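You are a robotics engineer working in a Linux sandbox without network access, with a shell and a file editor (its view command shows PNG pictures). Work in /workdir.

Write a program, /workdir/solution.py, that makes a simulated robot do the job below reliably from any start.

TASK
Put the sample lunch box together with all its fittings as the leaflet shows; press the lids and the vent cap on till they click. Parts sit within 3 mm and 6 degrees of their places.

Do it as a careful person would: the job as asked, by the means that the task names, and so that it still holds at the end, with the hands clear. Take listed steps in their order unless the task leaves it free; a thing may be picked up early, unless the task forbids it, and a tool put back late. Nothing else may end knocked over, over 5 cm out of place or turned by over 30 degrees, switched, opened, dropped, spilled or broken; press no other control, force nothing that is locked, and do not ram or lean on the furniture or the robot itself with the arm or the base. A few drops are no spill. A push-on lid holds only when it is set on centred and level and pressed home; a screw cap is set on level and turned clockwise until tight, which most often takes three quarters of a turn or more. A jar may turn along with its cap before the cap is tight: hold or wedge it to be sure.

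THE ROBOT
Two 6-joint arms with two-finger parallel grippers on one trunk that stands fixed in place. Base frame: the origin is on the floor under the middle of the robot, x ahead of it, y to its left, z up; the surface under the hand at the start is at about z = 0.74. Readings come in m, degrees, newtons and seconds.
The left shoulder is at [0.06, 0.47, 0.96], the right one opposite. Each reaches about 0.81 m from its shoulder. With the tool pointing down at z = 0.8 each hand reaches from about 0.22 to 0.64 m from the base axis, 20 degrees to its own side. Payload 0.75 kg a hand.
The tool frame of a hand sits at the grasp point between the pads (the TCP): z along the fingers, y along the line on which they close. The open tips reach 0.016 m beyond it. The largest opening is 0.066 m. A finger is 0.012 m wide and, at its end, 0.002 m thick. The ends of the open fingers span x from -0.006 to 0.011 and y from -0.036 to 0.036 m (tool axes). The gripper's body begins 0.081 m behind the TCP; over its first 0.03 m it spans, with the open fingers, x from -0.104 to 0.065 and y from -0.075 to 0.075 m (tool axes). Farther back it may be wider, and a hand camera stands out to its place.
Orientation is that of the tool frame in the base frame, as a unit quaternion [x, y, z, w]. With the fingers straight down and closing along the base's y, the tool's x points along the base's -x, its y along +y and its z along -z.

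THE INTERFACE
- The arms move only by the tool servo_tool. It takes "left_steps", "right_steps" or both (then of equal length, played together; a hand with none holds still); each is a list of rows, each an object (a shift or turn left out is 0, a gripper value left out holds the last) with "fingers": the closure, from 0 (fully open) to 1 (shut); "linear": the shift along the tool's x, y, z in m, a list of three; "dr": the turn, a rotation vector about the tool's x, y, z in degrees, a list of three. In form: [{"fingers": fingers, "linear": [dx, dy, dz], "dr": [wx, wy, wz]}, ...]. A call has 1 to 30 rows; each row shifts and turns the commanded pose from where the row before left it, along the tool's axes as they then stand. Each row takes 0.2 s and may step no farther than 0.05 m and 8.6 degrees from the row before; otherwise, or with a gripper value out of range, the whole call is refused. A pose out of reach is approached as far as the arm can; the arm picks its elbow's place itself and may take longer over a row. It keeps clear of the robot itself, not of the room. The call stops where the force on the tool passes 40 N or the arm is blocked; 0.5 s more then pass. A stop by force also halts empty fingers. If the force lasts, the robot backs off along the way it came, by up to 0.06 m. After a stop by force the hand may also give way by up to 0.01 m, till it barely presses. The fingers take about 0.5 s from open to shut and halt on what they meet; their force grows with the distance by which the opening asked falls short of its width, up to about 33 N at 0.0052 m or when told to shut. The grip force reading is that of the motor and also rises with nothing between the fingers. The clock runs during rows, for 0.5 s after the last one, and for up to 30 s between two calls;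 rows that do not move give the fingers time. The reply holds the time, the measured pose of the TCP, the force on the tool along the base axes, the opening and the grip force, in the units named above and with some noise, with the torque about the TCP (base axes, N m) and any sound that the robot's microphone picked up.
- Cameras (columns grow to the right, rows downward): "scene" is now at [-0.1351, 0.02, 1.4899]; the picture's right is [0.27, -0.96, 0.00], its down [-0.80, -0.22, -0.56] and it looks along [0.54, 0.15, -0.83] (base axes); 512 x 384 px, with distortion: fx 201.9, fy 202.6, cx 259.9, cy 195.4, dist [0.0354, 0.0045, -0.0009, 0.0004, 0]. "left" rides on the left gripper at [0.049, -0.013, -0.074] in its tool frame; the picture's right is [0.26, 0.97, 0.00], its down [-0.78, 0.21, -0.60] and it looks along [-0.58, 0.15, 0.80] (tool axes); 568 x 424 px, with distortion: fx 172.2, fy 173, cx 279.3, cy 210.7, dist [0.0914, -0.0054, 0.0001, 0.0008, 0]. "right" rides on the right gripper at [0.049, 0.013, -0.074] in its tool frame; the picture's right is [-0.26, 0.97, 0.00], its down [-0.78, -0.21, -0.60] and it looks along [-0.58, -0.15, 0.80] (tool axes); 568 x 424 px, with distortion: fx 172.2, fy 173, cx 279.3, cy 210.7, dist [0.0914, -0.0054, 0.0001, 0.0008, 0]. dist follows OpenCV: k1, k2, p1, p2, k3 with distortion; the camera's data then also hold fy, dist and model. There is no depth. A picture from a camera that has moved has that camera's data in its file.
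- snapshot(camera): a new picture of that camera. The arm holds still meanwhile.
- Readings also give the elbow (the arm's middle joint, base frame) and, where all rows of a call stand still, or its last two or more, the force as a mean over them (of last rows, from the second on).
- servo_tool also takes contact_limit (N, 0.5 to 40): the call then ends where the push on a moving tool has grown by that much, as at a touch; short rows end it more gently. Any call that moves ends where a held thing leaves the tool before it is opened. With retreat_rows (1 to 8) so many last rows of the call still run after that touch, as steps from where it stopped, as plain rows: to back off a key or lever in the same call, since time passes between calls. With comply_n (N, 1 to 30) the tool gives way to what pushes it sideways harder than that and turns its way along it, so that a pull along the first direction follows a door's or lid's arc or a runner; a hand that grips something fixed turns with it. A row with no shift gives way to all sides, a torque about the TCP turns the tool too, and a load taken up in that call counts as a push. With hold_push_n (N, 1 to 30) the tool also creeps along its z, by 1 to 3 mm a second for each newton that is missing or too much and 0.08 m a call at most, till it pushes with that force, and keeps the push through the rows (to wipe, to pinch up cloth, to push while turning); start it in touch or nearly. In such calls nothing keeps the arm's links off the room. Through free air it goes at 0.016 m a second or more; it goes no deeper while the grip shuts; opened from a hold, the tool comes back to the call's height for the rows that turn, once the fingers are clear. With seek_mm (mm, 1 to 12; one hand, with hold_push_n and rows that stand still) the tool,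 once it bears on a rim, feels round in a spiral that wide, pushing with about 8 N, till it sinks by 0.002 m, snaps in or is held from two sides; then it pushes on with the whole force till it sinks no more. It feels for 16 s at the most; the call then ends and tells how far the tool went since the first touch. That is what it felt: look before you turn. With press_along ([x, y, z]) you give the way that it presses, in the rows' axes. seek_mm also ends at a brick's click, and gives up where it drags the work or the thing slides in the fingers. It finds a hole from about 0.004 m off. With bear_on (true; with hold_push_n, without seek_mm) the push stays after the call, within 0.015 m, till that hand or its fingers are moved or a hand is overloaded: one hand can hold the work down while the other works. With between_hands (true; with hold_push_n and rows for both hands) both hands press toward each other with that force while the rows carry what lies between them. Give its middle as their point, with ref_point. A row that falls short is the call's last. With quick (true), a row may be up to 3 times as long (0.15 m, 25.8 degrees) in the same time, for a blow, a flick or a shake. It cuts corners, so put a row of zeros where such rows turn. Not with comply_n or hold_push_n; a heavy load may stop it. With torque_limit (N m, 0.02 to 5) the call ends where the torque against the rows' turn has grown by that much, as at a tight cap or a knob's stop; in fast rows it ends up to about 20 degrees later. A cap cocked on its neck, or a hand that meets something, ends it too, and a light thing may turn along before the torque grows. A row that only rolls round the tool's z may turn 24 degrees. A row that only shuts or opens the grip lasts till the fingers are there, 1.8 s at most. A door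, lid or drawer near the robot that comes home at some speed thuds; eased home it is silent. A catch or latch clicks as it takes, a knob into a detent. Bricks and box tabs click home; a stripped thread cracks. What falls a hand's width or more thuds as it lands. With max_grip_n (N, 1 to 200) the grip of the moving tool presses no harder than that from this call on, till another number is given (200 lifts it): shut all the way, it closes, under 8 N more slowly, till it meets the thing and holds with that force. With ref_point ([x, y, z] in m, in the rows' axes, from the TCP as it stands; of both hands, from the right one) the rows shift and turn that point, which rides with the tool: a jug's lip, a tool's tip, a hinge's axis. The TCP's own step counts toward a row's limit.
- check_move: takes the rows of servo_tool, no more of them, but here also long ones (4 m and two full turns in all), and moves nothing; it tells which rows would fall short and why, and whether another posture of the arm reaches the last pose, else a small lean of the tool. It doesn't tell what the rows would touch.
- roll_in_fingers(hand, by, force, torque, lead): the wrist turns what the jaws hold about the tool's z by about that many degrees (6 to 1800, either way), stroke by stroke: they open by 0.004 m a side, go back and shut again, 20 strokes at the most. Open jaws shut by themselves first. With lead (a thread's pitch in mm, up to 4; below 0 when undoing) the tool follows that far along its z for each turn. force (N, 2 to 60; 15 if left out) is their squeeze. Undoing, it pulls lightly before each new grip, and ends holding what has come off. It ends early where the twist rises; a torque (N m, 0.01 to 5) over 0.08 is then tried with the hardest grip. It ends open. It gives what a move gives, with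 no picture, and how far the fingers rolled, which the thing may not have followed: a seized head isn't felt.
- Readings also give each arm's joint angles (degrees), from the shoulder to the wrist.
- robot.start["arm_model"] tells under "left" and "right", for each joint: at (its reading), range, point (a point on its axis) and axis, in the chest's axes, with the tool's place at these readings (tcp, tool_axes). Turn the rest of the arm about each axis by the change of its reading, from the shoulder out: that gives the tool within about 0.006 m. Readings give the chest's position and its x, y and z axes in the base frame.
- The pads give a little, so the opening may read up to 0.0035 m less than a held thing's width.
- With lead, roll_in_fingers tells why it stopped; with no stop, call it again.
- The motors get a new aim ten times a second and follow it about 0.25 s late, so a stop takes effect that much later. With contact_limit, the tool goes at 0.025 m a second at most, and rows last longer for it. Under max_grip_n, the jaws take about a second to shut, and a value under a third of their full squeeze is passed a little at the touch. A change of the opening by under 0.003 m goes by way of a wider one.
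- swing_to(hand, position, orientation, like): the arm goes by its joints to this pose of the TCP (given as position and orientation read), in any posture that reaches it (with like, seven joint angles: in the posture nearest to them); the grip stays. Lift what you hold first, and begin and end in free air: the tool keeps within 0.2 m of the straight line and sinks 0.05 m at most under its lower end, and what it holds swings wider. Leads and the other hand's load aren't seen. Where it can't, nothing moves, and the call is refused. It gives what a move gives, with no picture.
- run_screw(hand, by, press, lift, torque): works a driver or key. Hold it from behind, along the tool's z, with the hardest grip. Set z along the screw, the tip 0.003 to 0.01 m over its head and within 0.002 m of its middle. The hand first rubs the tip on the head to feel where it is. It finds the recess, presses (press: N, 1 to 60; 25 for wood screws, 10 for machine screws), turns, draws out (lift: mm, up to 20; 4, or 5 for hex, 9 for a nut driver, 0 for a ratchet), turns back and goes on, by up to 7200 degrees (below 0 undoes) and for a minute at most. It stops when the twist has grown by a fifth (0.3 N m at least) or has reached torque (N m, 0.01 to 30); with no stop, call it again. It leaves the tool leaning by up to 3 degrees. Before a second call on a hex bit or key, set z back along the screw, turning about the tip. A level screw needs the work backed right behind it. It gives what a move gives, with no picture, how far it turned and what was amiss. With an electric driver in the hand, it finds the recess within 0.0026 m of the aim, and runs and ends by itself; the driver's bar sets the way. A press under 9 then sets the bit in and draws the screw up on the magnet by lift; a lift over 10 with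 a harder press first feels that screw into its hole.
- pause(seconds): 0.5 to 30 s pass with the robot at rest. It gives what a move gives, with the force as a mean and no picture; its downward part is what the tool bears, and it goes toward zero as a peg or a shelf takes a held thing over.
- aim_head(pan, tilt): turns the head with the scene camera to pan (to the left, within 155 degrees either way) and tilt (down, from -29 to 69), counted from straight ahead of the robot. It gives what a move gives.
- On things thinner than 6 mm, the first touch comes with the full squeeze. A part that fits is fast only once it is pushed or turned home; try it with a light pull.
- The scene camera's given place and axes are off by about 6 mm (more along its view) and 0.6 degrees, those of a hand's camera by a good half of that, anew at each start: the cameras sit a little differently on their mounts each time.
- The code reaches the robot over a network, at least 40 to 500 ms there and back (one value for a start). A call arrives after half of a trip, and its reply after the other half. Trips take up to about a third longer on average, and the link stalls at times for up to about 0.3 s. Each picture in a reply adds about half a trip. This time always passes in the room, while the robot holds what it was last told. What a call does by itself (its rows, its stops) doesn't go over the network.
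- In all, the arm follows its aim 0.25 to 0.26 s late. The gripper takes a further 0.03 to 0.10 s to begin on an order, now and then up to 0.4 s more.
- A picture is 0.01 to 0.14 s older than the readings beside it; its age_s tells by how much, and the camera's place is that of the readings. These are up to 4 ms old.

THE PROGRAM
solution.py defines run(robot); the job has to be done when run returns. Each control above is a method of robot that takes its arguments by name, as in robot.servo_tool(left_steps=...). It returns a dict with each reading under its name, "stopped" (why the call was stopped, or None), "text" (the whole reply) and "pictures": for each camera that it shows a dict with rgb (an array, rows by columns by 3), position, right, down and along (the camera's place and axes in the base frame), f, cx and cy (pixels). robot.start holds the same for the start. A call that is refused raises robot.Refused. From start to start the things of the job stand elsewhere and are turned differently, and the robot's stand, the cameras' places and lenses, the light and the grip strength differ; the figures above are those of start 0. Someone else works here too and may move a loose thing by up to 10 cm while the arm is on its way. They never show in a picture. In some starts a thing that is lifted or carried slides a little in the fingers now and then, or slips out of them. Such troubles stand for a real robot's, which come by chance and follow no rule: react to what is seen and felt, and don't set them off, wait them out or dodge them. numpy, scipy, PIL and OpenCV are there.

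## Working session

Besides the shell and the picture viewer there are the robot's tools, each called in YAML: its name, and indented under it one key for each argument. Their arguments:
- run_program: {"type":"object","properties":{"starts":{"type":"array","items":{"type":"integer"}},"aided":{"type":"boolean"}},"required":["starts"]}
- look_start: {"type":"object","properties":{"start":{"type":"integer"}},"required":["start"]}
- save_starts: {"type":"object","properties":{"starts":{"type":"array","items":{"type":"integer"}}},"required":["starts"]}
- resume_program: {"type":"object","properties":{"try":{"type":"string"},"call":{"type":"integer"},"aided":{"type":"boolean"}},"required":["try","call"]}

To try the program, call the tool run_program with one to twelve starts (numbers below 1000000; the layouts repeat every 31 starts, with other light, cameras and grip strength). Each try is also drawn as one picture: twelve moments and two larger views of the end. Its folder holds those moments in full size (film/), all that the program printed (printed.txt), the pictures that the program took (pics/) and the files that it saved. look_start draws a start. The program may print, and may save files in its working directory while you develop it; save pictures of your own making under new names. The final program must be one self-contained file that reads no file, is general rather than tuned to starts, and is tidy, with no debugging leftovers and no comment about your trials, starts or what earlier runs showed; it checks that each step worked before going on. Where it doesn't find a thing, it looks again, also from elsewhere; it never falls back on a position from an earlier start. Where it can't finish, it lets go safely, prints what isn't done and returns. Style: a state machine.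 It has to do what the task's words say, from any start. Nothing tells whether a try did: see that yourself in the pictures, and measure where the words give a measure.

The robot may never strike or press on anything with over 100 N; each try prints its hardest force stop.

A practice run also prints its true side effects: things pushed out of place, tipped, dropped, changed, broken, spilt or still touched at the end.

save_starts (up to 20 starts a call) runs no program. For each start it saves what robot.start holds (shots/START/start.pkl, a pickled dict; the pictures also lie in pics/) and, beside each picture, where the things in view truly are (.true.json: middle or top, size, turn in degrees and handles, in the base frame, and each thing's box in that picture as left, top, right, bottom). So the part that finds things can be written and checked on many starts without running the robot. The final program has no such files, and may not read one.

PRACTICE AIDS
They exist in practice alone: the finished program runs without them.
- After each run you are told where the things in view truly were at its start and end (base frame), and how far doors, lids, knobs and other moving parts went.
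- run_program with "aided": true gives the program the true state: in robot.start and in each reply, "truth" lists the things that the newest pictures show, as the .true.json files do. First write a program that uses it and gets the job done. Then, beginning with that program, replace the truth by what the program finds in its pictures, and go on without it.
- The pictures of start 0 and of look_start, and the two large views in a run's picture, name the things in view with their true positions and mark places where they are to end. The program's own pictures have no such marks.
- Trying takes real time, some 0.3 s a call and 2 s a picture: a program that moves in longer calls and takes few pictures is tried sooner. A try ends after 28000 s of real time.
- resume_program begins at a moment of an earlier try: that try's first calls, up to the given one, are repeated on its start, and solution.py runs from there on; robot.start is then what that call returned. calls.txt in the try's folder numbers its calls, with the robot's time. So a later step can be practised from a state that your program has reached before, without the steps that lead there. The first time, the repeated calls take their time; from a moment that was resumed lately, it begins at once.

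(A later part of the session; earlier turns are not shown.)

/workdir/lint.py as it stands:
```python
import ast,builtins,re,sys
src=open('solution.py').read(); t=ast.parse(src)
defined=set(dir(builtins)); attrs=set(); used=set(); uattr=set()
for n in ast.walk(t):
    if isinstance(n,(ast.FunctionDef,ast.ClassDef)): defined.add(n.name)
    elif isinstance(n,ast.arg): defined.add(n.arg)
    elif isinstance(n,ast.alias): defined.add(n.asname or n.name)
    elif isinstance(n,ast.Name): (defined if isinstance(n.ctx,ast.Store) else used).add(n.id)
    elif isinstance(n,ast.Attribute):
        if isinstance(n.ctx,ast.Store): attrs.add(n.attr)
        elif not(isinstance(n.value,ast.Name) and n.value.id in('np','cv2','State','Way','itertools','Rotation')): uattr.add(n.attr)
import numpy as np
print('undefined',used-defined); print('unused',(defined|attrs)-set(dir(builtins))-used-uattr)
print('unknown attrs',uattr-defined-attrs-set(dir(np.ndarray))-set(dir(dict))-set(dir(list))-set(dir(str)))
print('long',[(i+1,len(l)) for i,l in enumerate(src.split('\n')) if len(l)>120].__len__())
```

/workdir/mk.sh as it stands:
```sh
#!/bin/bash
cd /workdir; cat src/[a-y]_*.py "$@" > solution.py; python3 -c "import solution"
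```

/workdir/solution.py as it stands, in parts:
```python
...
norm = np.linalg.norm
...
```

```bash
cd /workdir && cat src/a_geometry.py src/b_shapes.py src/f_arm.py
```

```text
"""Puts the sample lunch box together as its leaflet shows.

Lengths are in mm and angles in degrees; a pose is a 4x4 matrix. The arms read their
poses only roughly, so each one is first calibrated with its own camera, and every grasp
and every placing is then guided by fitting the outlines of the parts to its pictures.
"""
import itertools
from collections import namedtuple
from enum import Enum

import cv2
import numpy as np
from scipy.ndimage import gaussian_filter1d
from scipy.spatial import ConvexHull, cKDTree
from scipy.spatial.transform import Rotation

# ---------------------------------------------------------------- geometry

TABLE = 740.0
X, Y, Z = np.eye(3)
norm = np.linalg.norm


def unit(vectors):
    vectors = np.asarray(vectors, float)
    return vectors / (norm(vectors, axis=-1, keepdims=True) + 1e-12)


def wrap(angle):
    return (angle + 180) % 360 - 180


def turn(vector):
    """The rotation matrix of a rotation vector."""
    return cv2.Rodrigues(np.radians(np.asarray(vector, float)))[0]


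def turn_vector(rotation):
    return Rotation.from_matrix(rotation).as_rotvec(degrees=True)


def pose_of(rotation, position):
    pose = np.eye(4)
    pose[:3, :3], pose[:3, 3] = rotation, position
    return pose


def shift(x=0.0, y=0.0, z=0.0):
    return pose_of(np.eye(3), (x, y, z))


def spin(axis, angle):
    return pose_of(turn(axis * angle), 0)


def inverse(pose):
    return pose_of(pose[:3, :3].T, -pose[:3, :3].T @ pose[:3, 3])


def carry(pose, points):
    return np.asarray(points, float) @ pose[:3, :3].T + pose[:3, 3]


def from_twist(twist):
    return pose_of(turn(twist[3:]), twist[:3])


def to_twist(pose):
    return np.r_[pose[:3, 3], turn_vector(pose[:3, :3])]


def apart(a, b):
    """The distance and the angle between two poses."""
    twist = to_twist(inverse(a) @ b)
    return norm(twist[:3]), norm(twist[3:])


def between(a, b, share):
    return a @ from_twist(share * to_twist(inverse(a) @ b))


def heading(vector):
    return np.degrees(np.arctan2(vector[1], vector[0]))


def angle_between(a, b):
    return np.degrees(np.arccos(np.clip((unit(a) * unit(b)).sum(-1), -1, 1)))


def on_table(x, y, yaw=0.0):
    return pose_of(turn(Z * yaw), (x, y, TABLE))


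def righting(point, skewed, straight):
    """The small turn about a point that takes one direction to another."""
    return shift(*point) @ pose_of(turn(np.degrees(np.cross(skewed, unit(straight)))), 0) @ shift(*-point)


def cross_matrix(v):
    return np.array([[0, -v[2], v[1]], [v[2], 0, -v[0]], [-v[1], v[0], 0]])


def adjoint(pose):
    """Maps a small twist in the frame `pose` to the same motion in its parent frame."""
    rotation = pose[:3, :3]
    lever = np.radians(cross_matrix(pose[:3, 3]) @ rotation)
    return np.block([[rotation, lever], [np.zeros((3, 3)), rotation]])


def spread(*sigmas):
    return np.diag(np.square(sigmas, dtype=float))


# ---------------------------------------------------------------- shapes

class Solid:
    """A convex piece of a thing."""

    def __init__(self, corners):
        self.corners = np.array(corners, float)
        self.hull = ConvexHull(self.corners)
        planes = np.unique(self.hull.equations.round(6), axis=0)
        self.normals, self.offsets = planes[:, :3], planes[:, 3]

    def gap(self, points):
        """How far points lie outside (below zero: inside)."""
        return (points @ self.normals.T + self.offsets).max(-1)

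    def depth(self, eye, points):
        slope = (points - eye) @ self.normals.T
        slope[abs(slope) < 1e-9] = 1e-9
        at = -(self.normals @ eye + self.offsets + 0.1) / slope
        enter, leave = np.where(slope < 0, at, 0).max(1), np.where(slope > 0, at, np.inf).min(1)
        return np.where(enter < leave, enter, np.inf)

    def edges(self, pitch):
        """Samples along the edges: point, tangent and the normals of both faces."""
        rows, planes = [], self.hull.equations[:, :3]
        for face, others in enumerate(self.hull.neighbors):
            for corner, other in enumerate(others):
                if other > face and planes[face] @ planes[other] < 0.9999:
                    a, b = self.corners[np.delete(self.hull.simplices[face], corner)]
                    rows.append(edge(a, b, planes[face], planes[other], pitch))
        return np.concatenate(rows)


def edge(a, b, first, second, pitch):
    a, b = np.array(a, float), np.array(b, float)
    count = max(1, round(norm(b - a) / pitch))
    return np.array([[a + (b - a) * (i + 0.5) / count, unit(b - a), first, second] for i in range(count)])


def ring(centre, radius, count, level=Z, side=1):
    """Samples of a level circular edge whose wall faces outward (side 1) or inward (-1)."""
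    radials = [turn(Z * 360 * i / count) @ X for i in range(count)]
    return np.array([[centre + radius * out, np.cross(Z, out), level, side * out] for out in radials])


def block(xs, ys, zs):
    return Solid(list(itertools.product(xs, ys, zs)))


def loft(*sections):
    """A solid along x through the given (x, half width, bottom, top) sections."""
    return Solid([(x, y, z) for x, half, *heights in sections for y in (-half, half) for z in heights])


def drum(*levels, sides=32, middle=0.0, stretch=1.0):
    """A solid of revolution through the given (radius, height) levels."""
    angles = np.arange(sides) * 2 * np.pi / sides
    return Solid([(middle + stretch * r * np.cos(a), r * np.sin(a), z) for r, z in levels for a in angles])


COLOUR_EDGE, BRIGHT_EDGE, DARK_EDGE, PALE_EDGE, RIM_EDGE = range(5)
Outline = namedtuple("Outline", "points tangents inward kinds")


class Shape:
    """A thing's solids and the edges by which it is recognised; glossy walls mirror what is around them."""

    def __init__(self, colour, solids, edges=None, marks=(), grazing=0.2, glossy=False):
        self.colour, self.solids, self.grazing, self.glossy = colour, solids, grazing, glossy
        self.edges = np.concatenate([*(edges or [self.open_edges()]), *marks])
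        self.corners = np.concatenate([solid.corners for solid in solids])
        self.middle = (self.corners.min(0) + self.corners.max(0)) / 2
        self.radius = norm(self.corners - self.middle, axis=1).max()

    def open_edges(self):
        """The edges of the solids, without those where one solid joins another."""
        edges = np.concatenate([solid.edges(2.0) for solid in self.solids])
        for one, other in ((2, 3), (3, 2)):
            a, b = edges[:, one], edges[:, other]
            along_face = unit(a * (a * b).sum(1, keepdims=True) - b)
            edges = edges[self.gap(edges[:, 0] + 0.3 * a + 0.1 * along_face) > 0]
        return edges

    def gap(self, points):
        return np.min([solid.gap(points) for solid in self.solids], axis=0)

    def depth(self, eye, points, pose=np.eye(4)):
        """Where the rays from the eye meet this shape, with 1 at the points and infinity for a miss."""
        eye, points = carry(inverse(pose), eye), carry(inverse(pose), points)
        return np.min([solid.depth(eye, points) for solid in self.solids], axis=0)

    def outline(self, eye, up):
        """The edges that show from the eye, each with the kind of contrast to expect."""
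        points, tangents, first, second = self.edges.transpose(1, 0, 2)
        sight = unit(eye - points)
        facing_first, facing_second = (first * sight).sum(1), (second * sight).sum(1)
        border = (facing_first > 0) != (facing_second > 0)
        crease = (np.minimum(facing_first, facing_second) > self.grazing) & (abs((first - second) @ up) > 0.6)
        swap = np.where(border, facing_second > 0, second @ up > first @ up)[:, None]
        face, other = np.where(swap, second, first), np.where(swap, first, second)
        along_face = unit(face * (face * other).sum(1, keepdims=True) - other)
        inward = np.where(border[:, None], -unit(face + other), along_face)
        keep = np.flatnonzero(border | crease)
        depth = self.depth(eye, points[keep])
        lit, outer = (face @ up > 0.7)[keep], border[keep] & np.isinf(depth)
        if self.colour == "black":
            kinds, usable = np.full(len(keep), DARK_EDGE), outer
        elif self.glossy:
            kinds = np.where(outer, COLOUR_EDGE, RIM_EDGE)
            usable = lit | (np.maximum(facing_first, facing_second)[keep] > 0.55)
        else:
            kinds = np.where(outer, PALE_EDGE if self.colour == "white" else COLOUR_EDGE, BRIGHT_EDGE)
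            usable = lit | outer
        usable = usable & (depth >= 1)
        keep = keep[usable]
        return Outline(points[keep], tangents[keep], inward[keep], kinds[usable])


# ---------------------------------------------------------------- the arms

class Trouble(Exception):
    """A step has not worked."""


class Lost(Trouble):
    """A thing is not where it was thought to be."""

    def __init__(self, thing):
        super().__init__(f"the {thing.name} is not where it was")
        self.thing = thing


class Halted(Trouble):
    """The robot has ended a move early."""


class Arm:
    """Moves one arm by true poses, making up for its joints' offsets and friction."""

    STIFFNESS = np.radians([90, 265, 227, 100, 100, 50])
    LEAST_STEPS = np.array([0.04, 0.06, 0.05, 0.12, 0.08, 0.25])

    def __init__(self, robot, side):
        self.robot, self.side = robot, side
        self.linkage = Linkage(robot.start["arm_model"][side], robot.start["chest position"])
        self.outward = np.sign(self.linkage.shoulder[1])
        self.offsets, self.flange = np.zeros(6), SAME
        self.learned = np.zeros((2, 6))
        self.command = self.load = self.hold = None
        self.tint = np.full(3, 150.0)
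        self.anchored, self.clicks = False, 0
        self.read(robot.start)
        self.given_mount = inverse(self.pose) @ camera_pose(robot.start["pictures"][side])
        self.mount = self.given_mount

    def read(self, reply):
        side = self.side
        rough = self.linkage.signed(np.array(reply[side + "_joint angles"]))
        tool = self.linkage.tool(rough)
        rotation = Rotation.from_quat(reply[side + "_orientation"]).as_matrix()
        miss = np.r_[1000 * np.array(reply[side + "_position"]) - tool[:3, 3], turn_vector(rotation @ tool[:3, :3].T)]
        jacobian = self.linkage.jacobian(rough)
        self.angles = rough + np.linalg.solve(jacobian.T @ jacobian + 4 * np.eye(6), jacobian.T @ miss)
        self.opening = 1000 * reply[side + "_grip_width"]
        self.clicks += any(word in reply["text"] for word in ("snap", "click"))

    @property
    def pose(self):
        return self.pose_at(self.angles)

    def pose_at(self, angles):
        return self.linkage.tool(angles + self.offsets) @ self.flange

    def angles_for(self, poses):
        return self.linkage.angles(poses @ inverse(self.flange)) - self.offsets

    def look(self):
        picture = self.robot.snapshot(camera=self.side)["pictures"][self.side]
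        self.angles = self.angles_in(picture)
        return self.view_of(picture, self.opening)

    def angles_in(self, picture):
        return self.linkage.angles(camera_pose(picture) @ inverse(self.given_mount))

    def view_of(self, picture, opening):
        tool = self.pose_at(self.angles_in(picture))
        return View(picture, tool @ self.mount, self.tint, [(fingers_shape(opening), tool)])

    def resting_command(self, angles):
        return self.linkage.tool(angles - self.linkage.lags(angles).mean(0))

    def swing(self, angles):
        """A move by the joints, after which the command is known exactly."""
        command = self.resting_command(angles)
        self.read(self.robot.swing_to(hand=self.side, position=(command[:3, 3] / 1000).tolist(),
                                      orientation=Rotation.from_matrix(command[:3, :3]).as_quat().tolist()))
        self.command, self.anchored = command, True

    def send(self, commands, opening=None):
        """Plays commanded poses as rows, in the whole steps of 0.1 mm and 0.01 degrees that the robot takes."""
        rows = []
        for goal in commands:
            for left in range(int(max(np.array(apart(self.command, goal)) / (48, 8.4))) + 1, 0, -1):
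                twist = to_twist(inverse(self.command) @ goal) / left
                twist = np.r_[twist[:3].round(1), twist[3:].round(2)]
                rows.append({"linear": (twist[:3] / 1000).tolist(), "dr": twist[3:].tolist()})
                self.command = self.command @ from_twist(twist)
        if opening is not None:
            rows[0]["fingers"] = float(np.clip(1 - opening / WIDEST, 0, 1))
        for first in range(0, len(rows), 30):
            reply = self.robot.servo_tool(**{self.side + "_steps": rows[first:first + 30]})
            self.read(reply)
            if reply["stopped"] or "short by" in reply["text"]:
                self.command, self.anchored = self.resting_command(self.angles), False
                raise Halted(f"the {self.side} arm was halted")

    def note_hold(self):
        """Takes the way the load now sits in the fingers as the way it is held."""
        self.hold = self.hold._replace(pose=inverse(self.load.local))

    def forearm(self, angles):
        """Points around the link from the elbow to the wrist."""
        elbow, wrist = self.linkage.frames(angles)[2][2:4]
        return (np.linspace(elbow, wrist, 14)[:, None] + 35 * np.r_[np.eye(3), -np.eye(3)]).reshape(-1, 3)

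    def grip(self, opening):
        self.send([self.command], opening)

    def relax(self):
        """Puts the command in the middle of the joints' friction, where they don't creep."""
        self.send([self.resting_command(self.angles)])

    def bend(self, angles, force):
        """How far the command must lie beyond the joints for the hand to bear down with a force."""
        return -force * np.degrees(self.linkage.jacobian(angles)[2]) / 1000 / self.STIFFNESS

    def follow(self, path, opening=None, force=0.0):
        """Goes through joint angles, one row each, and learns from where the joints come to rest."""
        commands, before = [], self.angles
        for angles in np.clip(path, Linkage.LOW - 3, Linkage.HIGH + 3):
            lags = self.linkage.lags(angles) + self.learned
            rising = np.clip(0.5 + (angles - before) * len(path) / self.LEAST_STEPS, 0, 1)
            commands.append(angles - lags[0] * (1 - rising) - lags[1] * rising + self.bend(angles, force))
            before = angles
        self.send(map(self.linkage.tool, commands + commands[-1:]), opening)
        miss = np.clip(self.angles - before, -0.25, 0.25)
        self.learned = np.clip(self.learned + 0.2 * miss * np.array([rising == 0, rising == 1]), -0.6, 0.6)

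    def line(self, *goals, pace=20.0, touching=False, **options):
        """Goes straight from pose to pose, by `pace` mm a row; a move that may touch teaches nothing."""
        path, learned = [], self.learned
        for start, goal in zip((self.pose, *goals), goals):
            distance, angle = apart(start, goal)
            path += [between(start, goal, share) for share in eased(int(max(distance, 5 * angle) / pace) + 2)]
        path = self.angles_for(np.array(path))
        if abs(np.diff([self.angles, *path], axis=0)).max() > 25 or abs(path - self.angles).max() > 80:
            raise Trouble(f"the {self.side} arm can't go straight there")
        self.follow(self.steadied(path), **options)
        if touching:
            self.learned = learned

    def steadied(self, path):
        """Lets the wrist, which has little friction, stand in for large joints that would barely move."""
        jacobian, kept, standins = self.linkage.jacobian(path[-1]), [0, 1, 2, 5], [1, 3, 4, 5]
        for joint in (0, 2, 1):
            if joint == 1:
                kept, standins = [0, 1, 5], [3, 4, 5]
            swap = -np.eye(6)[joint]
            swap[standins] = np.linalg.solve(jacobian[np.ix_(kept, standins)], jacobian[kept, joint])
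            changes = np.outer(path[:, joint] - self.angles[joint], swap)
            if norm(changes @ jacobian.T, axis=1).max() < 1:
                path = path + changes
        return path

    def short_of(self, goal, way=Z):
        """How far the fingertips lie from a pose, along a direction."""
        return (carry(self.pose, TIP) - carry(goal, TIP)) @ way

    def push(self, force):
        """Bears down on what the hand touches, for a moment."""
        start, bend = self.angles - self.linkage.lags(self.angles).mean(0), self.bend(self.angles, force)
        self.send(self.linkage.tool(start + share * bend) for share in (0.3, 0.55, 0.75, 0.9, 1, 1, 1))
        self.relax()


def views_of(shots):
    return [arm.view_of(picture, WIDEST) for arm, picture in shots]


def eased(count):
    shares = np.linspace(0, 1, count + 1)[1:]
    return (shares + np.sin(shares * np.pi / 2) ** 2) / 2
```

```bash
cd /workdir && ./mk.sh && python3 lint.py; awk 'length>120' solution.py | wc -l; wc -l solution.py; grep -n "#" solution.py | grep -v "# ----" | cut -c1-150; grep -n "open(\|print(\|truth" solution.py
```

```text
undefined {'trouble'}
unused {'finish', 'review', 'release', 'calibrate', 'check', 'approach', 'press', 'choose', 'recover', 'inspect', '_'}
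unknown attrs {'volume', 'support', 'servo_tool', '_replace', 'solve', 'query', 'snapshot', 'cholesky', 'equations', 'setter', 'inv', 'neighbors', 'permutation', 'normal', 'svd', 'default_rng', 'integers', 'as_matrix', 'multivariate_normal', 'swing_to', 'simplices', 'as_quat', 'Refused', 'as_rotvec'}
long 0
0
2178 solution.py
235:# Sections of a finger in the tool frame: z, both ends in x, and both faces counted from the pad.
238:# The spans in x, y and z of the gripper's rail, its camera, the housing opposite and the wrist.
512:# Colours as shares of the table top's red, green and blue, which takes out a camera's cast.
1619:    # How far a load may be from where it was gripped, along and about the tool's axes.
2171:                print(f"The {arm.side} arm is not parked: {trouble}.")
2173:        print(f"Not fitted: {', '.join(undone)}, as {self.trouble}." if undone else "The lunch box is put together.")
```

run_program:
  starts: [124,125,126,127,128,129,130,131,132,133,134,135]

```text
start 124: the program ran to its end; ended at 1004 s after 558 calls; force stops 0; side effects: none; picture: runs/033_start124/film.png
truly, at the start (base frame, m): sample lunch box middle [0.48, 0.01, 0.771], turned -90.0 degrees; grooved divider middle [0.363, 0.112, 0.745], turned -169.0 degrees; short divider middle [0.37, 0.205, 0.762], turned -72.0 degrees; orange sauce pot middle [0.347, -0.156, 0.754], turned 173.0 degrees; purple sauce pot middle [0.566, -0.194, 0.754], turned 156.0 degrees; cutlery rest middle [0.593, 0.224, 0.744], turned 9.0 degrees; thick spoon middle [0.303, -0.044, 0.746], turned -94.0 degrees; thick fork middle [0.366, 0.025, 0.746], turned -93.0 degrees; orange pot lid middle [0.411, -0.24, 0.746], turned 75.0 degrees; purple pot lid middle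 [0.42, -0.149, 0.746], turned 71.0 degrees; lunch box lid middle [0.62, 0.01, 0.757], turned -90.0 degrees; vent cap middle [0.509, -0.168, 0.748], turned -142.0 degrees; divider holder middle [0.391, 0.212, 0.748], turned -72.0 degrees; two numeral middle [0.385, -0.317, 0.78], turned -90.0 degrees; seven numeral middle [0.385, -0.373, 0.78], turned -90.0 degrees; yuan sign middle [0.465, -0.317, 0.78], turned -90.0 degrees
truly, at the end (base frame, m): sample lunch box middle [0.478, 0.008, 0.771], turned -88.0 degrees; grooved divider middle [0.478, 0.003, 0.761], turned 2.0 degrees; orange sauce pot middle [0.451, -0.043, 0.758], turned 177.0 degrees; cutlery rest middle [0.478, 0.008, 0.783], turned -88.0 degrees; thick spoon middle [0.464, 0.007, 0.789], turned -88.0 degrees; thick fork middle [0.491, 0.007, 0.789], turned -87.0 degrees; orange pot lid middle [0.451, -0.043, 0.77], turned 179.0 degrees; purple pot lid middle [0.509, -0.042, 0.77], turned -64.0 degrees; lunch box lid middle [0.478, 0.008, 0.813], turned -88.0 degrees; vent cap middle [0.478, 0.008, 0.83], turned -49.0 degrees; seven numeral middle [0.385, -0.373, 0.78], turned -90.0 degrees; numeral rail middle [0.35, -0.56, 0.758], turned -90.0 degrees; two numeral middle [0.385, -0.317, 0.78], turned -90.0 degrees; nine numeral middle [0.465, -0.373, 0.78], turned -90.0 degrees; yellow pane middle [0.531, 0.555, 0.811], turned -90.0 degrees; lantern roof middle [0.405, 0.61, 0.775], turned -90.0 degrees
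The lunch box is put together.

start 125: the program ran to its end; ended at 815 s after 486 calls; force stops 0; side effects: none; picture: runs/033_start125/film.png
truly, at the start (base frame, m): sample lunch box middle [0.48, 0.11, 0.771], turned -90.0 degrees; grooved divider middle [0.444, 0.304, 0.744], turned 44.0 degrees; short divider middle [0.308, 0.286, 0.762], turned -90.0 degrees; orange sauce pot middle [0.371, -0.021, 0.754], turned 108.0 degrees; purple sauce pot middle [0.319, -0.165, 0.754], turned 63.0 degrees; cutlery rest middle [0.612, 0.315, 0.744], turned 127.0 degrees; thick spoon middle [0.335, 0.124, 0.746], turned 90.0 degrees; thick fork middle [0.572, -0.125, 0.746], turned 25.0 degrees; orange pot lid middle [0.407, -0.09, 0.746], turned -29.0 degrees; purple pot lid middle [0.538, -0.032, 0.746], turned 105.0 degrees; lunch box lid middle [0.62, 0.11, 0.757], turned -90.0 degrees; vent cap middle [0.462, -0.026, 0.748], turned -77.0 degrees; divider holder middle [0.33, 0.286, 0.748], turned -90.0 degrees; two numeral middle [0.385, -0.217, 0.78], turned -90.0 degrees; seven numeral middle [0.385, -0.273, 0.78], turned -90.0 degrees; yuan sign middle [0.465, -0.217, 0.78], turned -90.0 degrees
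truly, at the end (base frame, m): sample lunch box middle [0.481, 0.106, 0.771], turned -89.0 degrees; grooved divider middle [0.48, 0.101, 0.761], turned 1.0 degrees; cutlery rest middle [0.48, 0.106, 0.783], turned 91.0 degrees; thick spoon middle [0.468, 0.105, 0.789], turned -89.0 degrees; thick fork middle [0.494, 0.105, 0.789], turned -89.0 degrees; orange pot lid middle [0.453, 0.054, 0.77], turned -107.0 degrees; purple pot lid middle [0.511, 0.055, 0.77], turned 138.0 degrees; lunch box lid middle [0.481, 0.106, 0.813], turned -89.0 degrees; vent cap middle [0.481, 0.106, 0.83], turned -84.0 degrees; numeral rail middle [0.35, -0.46, 0.758], turned -90.0 degrees; price stand base middle [0.475, -0.46, 0.751], turned -90.0 degrees; seven numeral middle [0.385, -0.273, 0.78], turned -90.0 degrees; divider holder middle [0.329, 0.287, 0.748], turned -90.0 degrees; nine numeral middle [0.465, -0.273, 0.78], turned -90.0 degrees; yellow pane middle [0.532, 0.655, 0.811], turned -90.0 degrees; two numeral middle [0.385, -0.217, 0.78], turned -90.0 degrees
The lunch box is put together.

start 126: the program ran to its end; ended at 924 s after 509 calls; force stops 0; side effects: none; picture: runs/033_start126/film.png
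truly, at the start (base frame, m): sample lunch box middle [0.472, -0.015, 0.771], turned -86.0 degrees; grooved divider middle [0.283, 0.183, 0.744], turned -91.0 degrees; short divider middle [0.349, 0.204, 0.762], turned -97.0 degrees; orange sauce pot middle [0.315, -0.155, 0.754], turned 72.0 degrees; purple sauce pot middle [0.614, -0.159, 0.754], turned 45.0 degrees; cutlery rest middle [0.483, 0.251, 0.744], turned -97.0 degrees; thick spoon middle [0.432, -0.175, 0.746], turned -153.0 degrees; thick fork middle [0.374, 0.011, 0.746], turned -90.0 degrees; orange pot lid middle [0.315, 0.071, 0.746], turned 30.0 degrees; purple pot lid middle [0.291, -0.237, 0.746], turned 159.0 degrees; lunch box lid middle [0.62, 0.01, 0.757], turned -90.0 degrees; vent cap middle [0.32, -0.098, 0.748], turned 103.0 degrees; divider holder middle [0.37, 0.201, 0.748], turned -97.0 degrees; two numeral middle [0.385, -0.317, 0.78], turned -90.0 degrees; seven numeral middle [0.385, -0.373, 0.78], turned -90.0 degrees; yuan sign middle [0.465, -0.317, 0.78], turned -90.0 degrees
truly, at the end (base frame, m): sample lunch box middle [0.468, -0.019, 0.771], turned -85.0 degrees; grooved divider middle [0.469, -0.024, 0.761], turned 5.0 degrees; orange sauce pot middle [0.444, -0.071, 0.758], turned -104.0 degrees; cutlery rest middle [0.468, -0.018, 0.783], turned -85.0 degrees; thick spoon middle [0.455, -0.02, 0.789], turned -85.0 degrees; thick fork middle [0.481, -0.017, 0.789], turned -85.0 degrees; orange pot lid middle [0.444, -0.071, 0.77], turned -45.0 degrees; purple pot lid middle [0.502, -0.067, 0.77], turned -6.0 degrees; lunch box lid middle [0.468, -0.019, 0.813], turned -85.0 degrees; vent cap middle [0.468, -0.019, 0.83], turned -2.0 degrees; seven numeral middle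 [0.385, -0.373, 0.78], turned -90.0 degrees; numeral rail middle [0.35, -0.56, 0.758], turned -90.0 degrees; yellow pane middle [0.532, 0.555, 0.811], turned -90.0 degrees; nine numeral middle [0.465, -0.373, 0.78], turned -90.0 degrees; two numeral middle [0.385, -0.317, 0.78], turned -90.0 degrees; lantern roof middle [0.405, 0.61, 0.775], turned -90.0 degrees
The lunch box is put together.

start 127: the program ran to its end; ended at 893 s after 453 calls; force stops 0; side effects: none; picture: runs/033_start127/film.png
truly, at the start (base frame, m): sample lunch box middle [0.43, 0.06, 0.771], turned -90.0 degrees; grooved divider middle [0.388, 0.222, 0.744], turned 171.0 degrees; short divider middle [0.256, 0.275, 0.762], turned -89.0 degrees; orange sauce pot middle [0.349, -0.088, 0.754], turned -151.0 degrees; purple sauce pot middle [0.425, -0.086, 0.754], turned 115.0 degrees; cutlery rest middle [0.565, 0.29, 0.744], turned 95.0 degrees; thick spoon middle [0.406, -0.171, 0.746], turned -13.0 degrees; thick fork middle [0.304, 0.073, 0.746], turned -109.0 degrees; orange pot lid middle [0.268, -0.192, 0.746], turned 141.0 degrees; purple pot lid middle [0.542, -0.082, 0.746], turned -23.0 degrees; lunch box lid middle [0.57, 0.06, 0.757], turned -90.0 degrees; vent cap middle [0.572, -0.149, 0.748], turned -131.0 degrees; two numeral middle [0.335, -0.267, 0.78], turned -90.0 degrees; yuan sign middle [0.415, -0.267, 0.78], turned -90.0 degrees; seven numeral middle [0.335, -0.323, 0.78], turned -90.0 degrees; nine numeral middle [0.415, -0.323, 0.78], turned -90.0 degrees
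truly, at the end (base frame, m): sample lunch box middle [0.428, 0.055, 0.771], turned -90.0 degrees; grooved divider middle [0.428, 0.05, 0.761], turned 0.0 degrees; orange sauce pot middle [0.399, 0.005, 0.758], turned 129.0 degrees; cutlery rest middle [0.427, 0.056, 0.783], turned 90.0 degrees; thick spoon middle [0.413, 0.057, 0.789], turned -89.0 degrees; thick fork middle [0.441, 0.057, 0.789], turned -90.0 degrees; orange pot lid middle [0.399, 0.005, 0.77], turned -39.0 degrees; purple pot lid middle [0.457, 0.004, 0.77], turned -88.0 degrees; lunch box lid middle [0.428, 0.055, 0.813], turned -90.0 degrees; vent cap middle [0.428, 0.055, 0.83], turned -90.0 degrees; numeral rail middle [0.3, -0.51, 0.758], turned -90.0 degrees; yellow pane middle [0.482, 0.605, 0.811], turned -90.0 degrees; seven numeral middle [0.335, -0.323, 0.78], turned -90.0 degrees; price stand base middle [0.425, -0.51, 0.751], turned -90.0 degrees; nine numeral middle [0.415, -0.323, 0.78], turned -90.0 degrees; yellow pane middle [0.523, 0.605, 0.811], turned -90.0 degrees
The lunch box is put together.

start 128: the program ran to its end; ended at 1663 s after 822 calls; force stops 0; side effects: none; picture: runs/033_start128/film.png
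truly, at the start (base frame, m): sample lunch box middle [0.521, 0.064, 0.771], turned -95.0 degrees; grooved divider middle [0.368, 0.283, 0.748], turned -89.0 degrees; short divider middle [0.434, 0.252, 0.762], turned -61.0 degrees; orange sauce pot middle [0.418, -0.079, 0.754], turned -70.0 degrees; purple sauce pot middle [0.348, -0.076, 0.754], turned -2.0 degrees; cutlery rest middle [0.637, 0.321, 0.744], turned -64.0 degrees; thick spoon middle [0.363, 0.071, 0.746], turned -81.0 degrees; thick fork middle [0.417, 0.038, 0.746], turned -93.0 degrees; orange pot lid middle [0.598, -0.124, 0.746], turned -133.0 degrees; purple pot lid middle [0.419, -0.193, 0.746], turned 80.0 degrees; lunch box lid middle [0.67, 0.06, 0.757], turned -90.0 degrees; vent cap middle [0.485, -0.086, 0.748], turned 18.0 degrees; two numeral middle [0.435, -0.267, 0.78], turned -90.0 degrees; seven numeral middle [0.435, -0.323, 0.78], turned -90.0 degrees; divider holder middle [0.453, 0.263, 0.748], turned -61.0 degrees; yuan sign middle [0.515, -0.267, 0.78], turned -90.0 degrees
truly, at the end (base frame, m): sample lunch box middle [0.509, 0.061, 0.771], turned -94.0 degrees; grooved divider middle [0.509, 0.055, 0.761], turned -4.0 degrees; orange sauce pot middle [0.477, 0.012, 0.758], turned 38.0 degrees; cutlery rest middle [0.509, 0.062, 0.783], turned -94.0 degrees; thick spoon middle [0.494, 0.063, 0.789], turned -94.0 degrees; thick fork middle [0.523, 0.061, 0.789], turned -94.0 degrees; orange pot lid middle [0.477, 0.012, 0.77], turned -22.0 degrees; purple pot lid middle [0.534, 0.008, 0.77], turned 128.0 degrees; lunch box lid middle [0.509, 0.061, 0.813], turned -94.0 degrees; vent cap middle [0.509, 0.061, 0.83], turned 84.0 degrees; numeral rail middle [0.4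, -0.51, 0.758], turned -90.0 degrees; seven numeral middle [0.435, -0.323, 0.78], turned -90.0 degrees; two numeral middle [0.435, -0.267, 0.78], turned -90.0 degrees; price stand base middle [0.525, -0.51, 0.751], turned -90.0 degrees; nine numeral middle [0.515, -0.323, 0.78], turned -90.0 degrees; yellow pane middle [0.582, 0.605, 0.811], turned -90.0 degrees
The lunch box is put together.

start 129: the program ran to its end; ended at 898 s after 524 calls; force stops 0; side effects: none; picture: runs/033_start129/film.png
truly, at the start (base frame, m): sample lunch box middle [0.476, -0.032, 0.771], turned -90.0 degrees; grooved divider middle [0.522, 0.133, 0.744], turned -38.0 degrees; short divider middle [0.321, 0.167, 0.762], turned -99.0 degrees; orange sauce pot middle [0.333, -0.183, 0.754], turned 81.0 degrees; purple sauce pot middle [0.316, -0.323, 0.754], turned 36.0 degrees; cutlery rest middle [0.6, 0.243, 0.744], turned 174.0 degrees; thick spoon middle [0.332, -0.018, 0.746], turned -90.0 degrees; thick fork middle [0.378, -0.059, 0.746], turned -96.0 degrees; orange pot lid middle [0.51, -0.188, 0.746], turned -165.0 degrees; purple pot lid middle [0.413, -0.185, 0.746], turned -7.0 degrees; lunch box lid middle [0.638, -0.119, 0.757], turned -87.0 degrees; vent cap middle [0.368, -0.237, 0.748], turned -156.0 degrees; divider holder middle [0.343, 0.164, 0.748], turned -99.0 degrees; two numeral middle [0.385, -0.367, 0.78], turned -90.0 degrees; yuan sign middle [0.465, -0.367, 0.78], turned -90.0 degrees; seven numeral middle [0.385, -0.423, 0.78], turned -90.0 degrees
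truly, at the end (base frame, m): sample lunch box middle [0.477, -0.033, 0.771], turned -89.0 degrees; grooved divider middle [0.478, -0.038, 0.761], turned 1.0 degrees; cutlery rest middle [0.478, -0.033, 0.783], turned 91.0 degrees; thick spoon middle [0.464, -0.033, 0.789], turned -90.0 degrees; thick fork middle [0.491, -0.031, 0.789], turned -90.0 degrees; orange pot lid middle [0.45, -0.084, 0.77], turned 16.0 degrees; purple pot lid middle [0.508, -0.083, 0.77], turned -84.0 degrees; lunch box lid middle [0.477, -0.033, 0.813], turned -89.0 degrees; vent cap middle [0.477, -0.033, 0.83], turned 135.0 degrees; seven numeral middle [0.385, -0.423, 0.78], turned -90.0 degrees; two numeral middle [0.385, -0.367, 0.78], turned -90.0 degrees; nine numeral middle [0.465, -0.423, 0.78], turned -90.0 degrees; lantern roof middle [0.405, 0.56, 0.775], turned -90.0 degrees; yellow pane middle [0.531, 0.505, 0.811], turned -90.0 degrees; yuan sign middle [0.465, -0.367, 0.78], turned -90.0 degrees; numeral rail middle [0.35, -0.61, 0.758], turned -90.0 degrees
The lunch box is put together.

start 130: the program ran to its end; ended at 891 s after 534 calls; force stops 0; side effects: none; picture: runs/033_start130/film.png
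truly, at the start (base frame, m): sample lunch box middle [0.418, 0.033, 0.771], turned -88.0 degrees; grooved divider middle [0.222, 0.18, 0.744], turned -83.0 degrees; short divider middle [0.288, 0.25, 0.762], turned -90.0 degrees; orange sauce pot middle [0.336, -0.143, 0.754], turned -75.0 degrees; purple sauce pot middle [0.501, -0.17, 0.754], turned 141.0 degrees; cutlery rest middle [0.526, 0.29, 0.744], turned 122.0 degrees; thick spoon middle [0.273, 0.06, 0.746], turned -90.0 degrees; thick fork middle [0.315, -0.03, 0.746], turned -86.0 degrees; orange pot lid middle [0.536, -0.072, 0.746], turned 2.0 degrees; purple pot lid middle [0.249, -0.062, 0.746], turned 6.0 degrees; lunch box lid middle [0.567, 0.083, 0.757], turned -90.0 degrees; vent cap middle [0.277, -0.144, 0.748], turned 74.0 degrees; two numeral middle [0.335, -0.267, 0.78], turned -90.0 degrees; yuan sign middle [0.415, -0.267, 0.78], turned -90.0 degrees; seven numeral middle [0.335, -0.323, 0.78], turned -90.0 degrees; nine numeral middle [0.415, -0.323, 0.78], turned -90.0 degrees
truly, at the end (base frame, m): sample lunch box middle [0.419, 0.025, 0.771], turned -88.0 degrees; grooved divider middle [0.42, 0.02, 0.761], turned 2.0 degrees; orange sauce pot middle [0.392, -0.026, 0.758], turned 106.0 degrees; cutlery rest middle [0.42, 0.025, 0.783], turned 92.0 degrees; thick spoon middle [0.406, 0.026, 0.789], turned -88.0 degrees; thick fork middle [0.433, 0.026, 0.789], turned -88.0 degrees; orange pot lid middle [0.392, -0.026, 0.77], turned -167.0 degrees; purple pot lid middle [0.45, -0.025, 0.77], turned -142.0 degrees; lunch box lid middle [0.419, 0.025, 0.813], turned -88.0 degrees; vent cap middle [0.419, 0.025, 0.83], turned 16.0 degrees; numeral rail middle [0.3, -0.51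, 0.758], turned -90.0 degrees; seven numeral middle [0.335, -0.323, 0.78], turned -90.0 degrees; price stand base middle [0.425, -0.51, 0.751], turned -90.0 degrees; yellow pane middle [0.482, 0.605, 0.811], turned -90.0 degrees; nine numeral middle [0.415, -0.323, 0.78], turned -90.0 degrees; yellow pane middle [0.523, 0.605, 0.811], turned -90.0 degrees
The lunch box is put together.

start 131: the program ran to its end; ended at 927 s after 504 calls; force stops 0; side effects: none; picture: runs/033_start131/film.png
truly, at the start (base frame, m): sample lunch box middle [0.469, 0.026, 0.771], turned -89.0 degrees; grooved divider middle [0.515, 0.278, 0.744], turned 98.0 degrees; short divider middle [0.308, 0.17, 0.762], turned -86.0 degrees; orange sauce pot middle [0.341, -0.212, 0.754], turned -143.0 degrees; purple sauce pot middle [0.509, -0.228, 0.754], turned -121.0 degrees; cutlery rest middle [0.615, 0.255, 0.744], turned -81.0 degrees; thick spoon middle [0.303, -0.014, 0.746], turned 114.0 degrees; thick fork middle [0.373, 0.01, 0.746], turned -90.0 degrees; orange pot lid middle [0.425, -0.15, 0.746], turned 67.0 degrees; purple pot lid middle [0.562, -0.143, 0.746], turned -152.0 degrees; lunch box lid middle [0.62, 0.01, 0.757], turned -90.0 degrees; vent cap middle [0.654, -0.135, 0.748], turned 19.0 degrees; divider holder middle [0.33, 0.172, 0.748], turned -86.0 degrees; two numeral middle [0.385, -0.317, 0.78], turned -90.0 degrees; seven numeral middle [0.385, -0.373, 0.78], turned -90.0 degrees; yuan sign middle [0.465, -0.317, 0.78], turned -90.0 degrees
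truly, at the end (base frame, m): sample lunch box middle [0.473, 0.02, 0.771], turned -89.0 degrees; grooved divider middle [0.473, 0.015, 0.761], turned 1.0 degrees; orange sauce pot middle [0.445, -0.031, 0.758], turned -139.0 degrees; cutlery rest middle [0.472, 0.021, 0.783], turned -89.0 degrees; thick spoon middle [0.46, 0.02, 0.789], turned -89.0 degrees; thick fork middle [0.486, 0.021, 0.789], turned -89.0 degrees; orange pot lid middle [0.445, -0.031, 0.77], turned 58.0 degrees; purple pot lid middle [0.503, -0.03, 0.77], turned -170.0 degrees; lunch box lid middle [0.473, 0.02, 0.813], turned -89.0 degrees; vent cap middle [0.473, 0.02, 0.83], turned 11.0 degrees; seven numeral middle [0.385, -0.373, 0.78], turned -90.0 degrees; numeral rail middle [0.35, -0.56, 0.758], turned -90.0 degrees; two numeral middle [0.385, -0.317, 0.78], turned -90.0 degrees; nine numeral middle [0.465, -0.373, 0.78], turned -90.0 degrees; yellow pane middle [0.532, 0.555, 0.811], turned -90.0 degrees; lantern roof middle [0.405, 0.61, 0.775], turned -90.0 degrees
The lunch box is put together.

start 132: the program ran to its end; ended at 952 s after 566 calls; force stops 0; side effects: none; picture: runs/033_start132/film.png
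truly, at the start (base frame, m): sample lunch box middle [0.419, -0.008, 0.771], turned -91.0 degrees; grooved divider middle [0.303, 0.25, 0.744], turned 96.0 degrees; short divider middle [0.351, 0.193, 0.762], turned -90.0 degrees; orange sauce pot middle [0.272, -0.102, 0.754], turned 156.0 degrees; purple sauce pot middle [0.383, -0.173, 0.754], turned -152.0 degrees; cutlery rest middle [0.565, 0.231, 0.744], turned 174.0 degrees; thick spoon middle [0.251, 0.049, 0.746], turned -87.0 degrees; thick fork middle [0.319, 0.01, 0.746], turned -90.0 degrees; orange pot lid middle [0.265, -0.176, 0.746], turned -131.0 degrees; purple pot lid middle [0.537, -0.2, 0.746], turned 63.0 degrees; lunch box lid middle [0.591, -0.038, 0.757], turned -91.0 degrees; vent cap middle [0.246, -0.272, 0.748], turned 95.0 degrees; yuan sign middle [0.415, -0.317, 0.78], turned -90.0 degrees; two numeral middle [0.335, -0.317, 0.78], turned -90.0 degrees; four numeral middle [0.495, -0.317, 0.78], turned -90.0 degrees; nine numeral middle [0.415, -0.373, 0.78], turned -90.0 degrees
truly, at the end (base frame, m): sample lunch box middle [0.402, 0.008, 0.771], turned -91.0 degrees; grooved divider middle [0.403, 0.002, 0.761], turned -1.0 degrees; cutlery rest middle [0.403, 0.009, 0.783], turned 89.0 degrees; thick spoon middle [0.39, 0.011, 0.789], turned -91.0 degrees; thick fork middle [0.416, 0.008, 0.789], turned -91.0 degrees; orange pot lid middle [0.372, -0.043, 0.77], turned -166.0 degrees; purple pot lid middle [0.43, -0.043, 0.77], turned 74.0 degrees; lunch box lid middle [0.402, 0.008, 0.813], turned -91.0 degrees; vent cap middle [0.402, 0.008, 0.83], turned 4.0 degrees; seven numeral middle [0.335, -0.373, 0.78], turned -90.0 degrees; yellow pane middle [0.482, 0.555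, 0.811], turned -90.0 degrees; nine numeral middle [0.415, -0.373, 0.78], turned -90.0 degrees; two numeral middle [0.335, -0.317, 0.78], turned -90.0 degrees; numeral rail middle [0.3, -0.56, 0.758], turned -90.0 degrees; lantern roof middle [0.355, 0.61, 0.775], turned -90.0 degrees; yellow pane middle [0.523, 0.555, 0.811], turned -90.0 degrees
The lunch box is put together.

start 133: the program ran to its end; ended at 778 s after 490 calls; force stops 0; side effects: none; picture: runs/033_start133/film.png
truly, at the start (base frame, m): sample lunch box middle [0.463, 0.067, 0.771], turned -101.0 degrees; grooved divider middle [0.283, 0.111, 0.744], turned 87.0 degrees; short divider middle [0.355, 0.27, 0.762], turned -90.0 degrees; orange sauce pot middle [0.525, -0.081, 0.754], turned 92.0 degrees; purple sauce pot middle [0.301, -0.119, 0.754], turned 89.0 degrees; cutlery rest middle [0.558, 0.281, 0.744], turned 158.0 degrees; thick spoon middle [0.355, 0.019, 0.746], turned -89.0 degrees; thick fork middle [0.297, 0.362, 0.746], turned 93.0 degrees; orange pot lid middle [0.434, -0.078, 0.746], turned 171.0 degrees; purple pot lid middle [0.618, -0.116, 0.746], turned 105.0 degrees; lunch box lid middle [0.62, 0.06, 0.757], turned -90.0 degrees; vent cap middle [0.455, -0.169, 0.748], turned -124.0 degrees; two numeral middle [0.385, -0.267, 0.78], turned -90.0 degrees; yuan sign middle [0.465, -0.267, 0.78], turned -90.0 degrees; seven numeral middle [0.385, -0.323, 0.78], turned -90.0 degrees; nine numeral middle [0.465, -0.323, 0.78], turned -90.0 degrees
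truly, at the end (base frame, m): sample lunch box middle [0.465, 0.068, 0.771], turned -101.0 degrees; grooved divider middle [0.464, 0.063, 0.761], turned -11.0 degrees; cutlery rest middle [0.465, 0.069, 0.783], turned 79.0 degrees; thick spoon middle [0.453, 0.071, 0.789], turned -101.0 degrees; thick fork middle [0.478, 0.065, 0.789], turned -101.0 degrees; orange pot lid middle [0.427, 0.024, 0.77], turned 49.0 degrees; purple pot lid middle [0.483, 0.012, 0.77], turned 136.0 degrees; lunch box lid middle [0.465, 0.068, 0.813], turned -101.0 degrees; vent cap middle [0.465, 0.068, 0.83], turned -44.0 degrees; numeral rail middle [0.35, -0.51, 0.758], turned -90.0 degrees; seven numeral middle [0.385, -0.323, 0.78], turned -90.0 degrees; nine numeral middle [0.465, -0.323, 0.78], turned -90.0 degrees; price stand base middle [0.475, -0.51, 0.751], turned -90.0 degrees; yellow pane middle [0.532, 0.605, 0.811], turned -90.0 degrees; two numeral middle [0.385, -0.267, 0.78], turned -90.0 degrees; lantern roof middle [0.405, 0.66, 0.775], turned -90.0 degrees
The lunch box is put together.

start 134: the program ran to its end; ended at 817 s after 474 calls; force stops 0; side effects: none; picture: runs/033_start134/film.png
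truly, at the start (base frame, m): sample lunch box middle [0.43, 0.01, 0.771], turned -90.0 degrees; grooved divider middle [0.36, 0.273, 0.744], turned 147.0 degrees; short divider middle [0.265, 0.202, 0.762], turned -90.0 degrees; orange sauce pot middle [0.327, -0.227, 0.754], turned 76.0 degrees; purple sauce pot middle [0.567, -0.146, 0.754], turned 19.0 degrees; cutlery rest middle [0.539, 0.248, 0.744], turned -78.0 degrees; thick spoon middle [0.249, -0.016, 0.746], turned -89.0 degrees; thick fork middle [0.315, -0.006, 0.746], turned -88.0 degrees; orange pot lid middle [0.32, -0.149, 0.746], turned 73.0 degrees; purple pot lid middle [0.574, -0.258, 0.746], turned -53.0 degrees; lunch box lid middle [0.57, 0.01, 0.757], turned -90.0 degrees; vent cap middle [0.437, -0.146, 0.748], turned -14.0 degrees; four numeral middle [0.495, -0.317, 0.78], turned -90.0 degrees; yuan sign middle [0.415, -0.317, 0.78], turned -90.0 degrees; nine numeral middle [0.415, -0.373, 0.78], turned -90.0 degrees; one numeral middle [0.495, -0.373, 0.781], turned -90.0 degrees
truly, at the end (base frame, m): sample lunch box middle [0.43, 0.011, 0.771], turned -88.0 degrees; grooved divider middle [0.43, 0.005, 0.761], turned 2.0 degrees; orange sauce pot middle [0.403, -0.041, 0.758], turned 98.0 degrees; cutlery rest middle [0.43, 0.011, 0.783], turned -88.0 degrees; thick spoon middle [0.416, 0.01, 0.789], turned -88.0 degrees; thick fork middle [0.443, 0.01, 0.789], turned -88.0 degrees; orange pot lid middle [0.403, -0.041, 0.77], turned -106.0 degrees; purple pot lid middle [0.461, -0.039, 0.77], turned -60.0 degrees; lunch box lid middle [0.43, 0.011, 0.813], turned -88.0 degrees; vent cap middle [0.43, 0.011, 0.83], turned 96.0 degrees; seven numeral middle [0.335, -0.373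, 0.78], turned -90.0 degrees; yellow pane middle [0.482, 0.555, 0.811], turned -90.0 degrees; nine numeral middle [0.415, -0.373, 0.78], turned -90.0 degrees; numeral rail middle [0.3, -0.56, 0.758], turned -90.0 degrees; two numeral middle [0.335, -0.317, 0.78], turned -90.0 degrees; yellow pane middle [0.523, 0.555, 0.811], turned -90.0 degrees
The lunch box is put together.

start 135: the program ran to its end; ended at 767 s after 445 calls; force stops 0; side effects: none; picture: runs/033_start135/film.png
truly, at the start (base frame, m): sample lunch box middle [0.424, 0.125, 0.771], turned -93.0 degrees; grooved divider middle [0.376, 0.332, 0.762], turned 88.0 degrees; short divider middle [0.335, 0.333, 0.762], turned -92.0 degrees; orange sauce pot middle [0.414, -0.094, 0.754], turned -159.0 degrees; purple sauce pot middle [0.353, -0.022, 0.754], turned 41.0 degrees; cutlery rest middle [0.527, 0.333, 0.744], turned 146.0 degrees; thick spoon middle [0.257, 0.097, 0.746], turned -84.0 degrees; thick fork middle [0.323, 0.164, 0.746], turned -86.0 degrees; orange pot lid middle [0.484, -0.065, 0.746], turned -110.0 degrees; purple pot lid middle [0.555, -0.028, 0.746], turned -134.0 degrees; lunch box lid middle [0.574, 0.13, 0.757], turned -89.0 degrees; vent cap middle [0.484, -0.141, 0.748], turned 153.0 degrees; divider holder middle [0.357, 0.332, 0.748], turned -92.0 degrees; two numeral middle [0.335, -0.217, 0.78], turned -90.0 degrees; yuan sign middle [0.415, -0.217, 0.78], turned -90.0 degrees; seven numeral middle [0.335, -0.273, 0.78], turned -90.0 degrees
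truly, at the end (base frame, m): sample lunch box middle [0.419, 0.096, 0.771], turned -92.0 degrees; grooved divider middle [0.419, 0.09, 0.761], turned -2.0 degrees; orange sauce pot middle [0.388, 0.046, 0.758], turned 129.0 degrees; cutlery rest middle [0.419, 0.096, 0.783], turned -92.0 degrees; thick spoon middle [0.406, 0.098, 0.789], turned -92.0 degrees; thick fork middle [0.432, 0.096, 0.789], turned -93.0 degrees; orange pot lid middle [0.388, 0.046, 0.77], turned -173.0 degrees; purple pot lid middle [0.446, 0.043, 0.77], turned -117.0 degrees; lunch box lid middle [0.419, 0.096, 0.813], turned -92.0 degrees; vent cap middle [0.419, 0.096, 0.83], turned -79.0 degrees; numeral rail middle [0.3, -0.46, 0.758], turned -90.0 degrees; price stand base middle [0.425, -0.46, 0.751], turned -90.0 degrees; divider holder middle [0.356, 0.333, 0.748], turned -92.0 degrees; seven numeral middle [0.335, -0.273, 0.78], turned -90.0 degrees; yellow pane middle [0.482, 0.655, 0.811], turned -90.0 degrees; nine numeral middle [0.415, -0.273, 0.78], turned -90.0 degrees
The lunch box is put together.
```

```bash
cd /workdir && cp solution.py old/solution_033.py && cat > ev.py <<'E'
import sys,numpy as np
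# start, box x y yaw, grooved x y, rest x y, spoon x y, fork x y, orange lid x y, purple lid x y
N=[(5.5,0),(0,0),(0,-13.6),(0,13.6),(51,-29),(51,29)]
for l in sys.stdin:
    v=list(map(float,l.split())); a=np.radians(v[3]); R=np.array([[np.cos(a),np.sin(a)],[-np.sin(a),np.cos(a)]])
    p=(np.reshape(v[4:],(-1,2))-v[1:3])@R.T; e=np.linalg.norm(p-N,axis=1); r=np.linalg.norm(p[2:4]-p[1]-N[2:4],axis=1)
    print(int(v[0]),e.round(1),'cutlery from rest',r.round(1))
E
python3 ev.py <<'E'
124 478 8 -88 478 3 478 8 464 7 491 7 451 -43 509 -42
125 481 106 -89 480 101 480 106 468 105 494 105 453 54 511 55
126 468 -19 -85 469 -24 468 -18 455 -20 481 -17 444 -71 502 -67
127 428 55 -90 428 50 427 56 413 57 441 57 399 5 457 4
128 509 61 -94 509 55 509 62 494 63 523 61 477 12 534 8
129 477 -33 -89 478 -38 478 -33 464 -33 491 -31 450 -84 508 -83
130 419 25 -88 420 20 420 25 406 26 433 26 392 -26 450 -25
131 473 20 -89 473 15 472 21 460 20 486 21 445 -31 503 -30
132 402 8 -91 403 2 403 9 390 11 416 8 372 -43 430 -43
133 465 68 -101 464 63 465 69 453 71 478 65 427 24 483 12
134 430 11 -88 430 5 430 11 416 10 443 10 403 -41 461 -39
135 419 96 -92 419 90 419 96 406 98 432 96 388 46 446 43
E
head -3 runs/033_start128/calls.txt | cut -c1-200; for d in runs/033_*; do echo $d snaps $(grep -c "snap\b" $d/calls.txt) slips $(grep -c "left the tool" $d/calls.txt); done
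```

```text
124 [0.5 0.  0.7 1.6 1.  0.2] cutlery from rest [0.7 1.6]
125 [1.2 1.  1.  1.4 0.5 0.5] cutlery from rest [1.8 1.3]
126 [0.7 1.  0.6 1.  1.4 0.7] cutlery from rest [1.  0.6]
127 [0.5 1.4 2.4 2.1 1.  0. ] cutlery from rest [1.1 1.1]
128 [0.6 1.  1.8 1.  0.5 0.4] cutlery from rest [1.4 0.4]
129 [1.  1.  0.6 1.8 1.2 1.2] cutlery from rest [0.5 1.9]
130 [0.9 1.  1.6 0.7 1.  0.2] cutlery from rest [1.5 0.8]
131 [0.5 1.4 0.6 1.  0.5 0.5] cutlery from rest [1.8 0.5]
132 [1.2 1.4 3.2 0.5 0.5 0.5] cutlery from rest [1.9 1. ]
133 [0.4 1.  1.4 0.5 0.6 0.8] cutlery from rest [1.5 1.4]
134 [0.5 0.  0.7 1.6 0.2 0.2] cutlery from rest [0.7 1.6]
135 [0.5 0.  1.6 0.8 0.2 1. ] cutlery from rest [1.6 0.8]
1 2.7 s swing_to
2 5.0 s swing_to
3 8.4 s servo_tool
runs/033_start124 snaps 0 slips 0
runs/033_start125 snaps 0 slips 0
runs/033_start126 snaps 0 slips 0
runs/033_start127 snaps 0 slips 0
runs/033_start128 snaps 0 slips 0
runs/033_start129 snaps 0 slips 0
runs/033_start130 snaps 0 slips 0
runs/033_start131 snaps 0 slips 0
runs/033_start132 snaps 0 slips 0
runs/033_start133 snaps 0 slips 0
runs/033_start134 snaps 0 slips 0
runs/033_start135 snaps 0 slips 0
```

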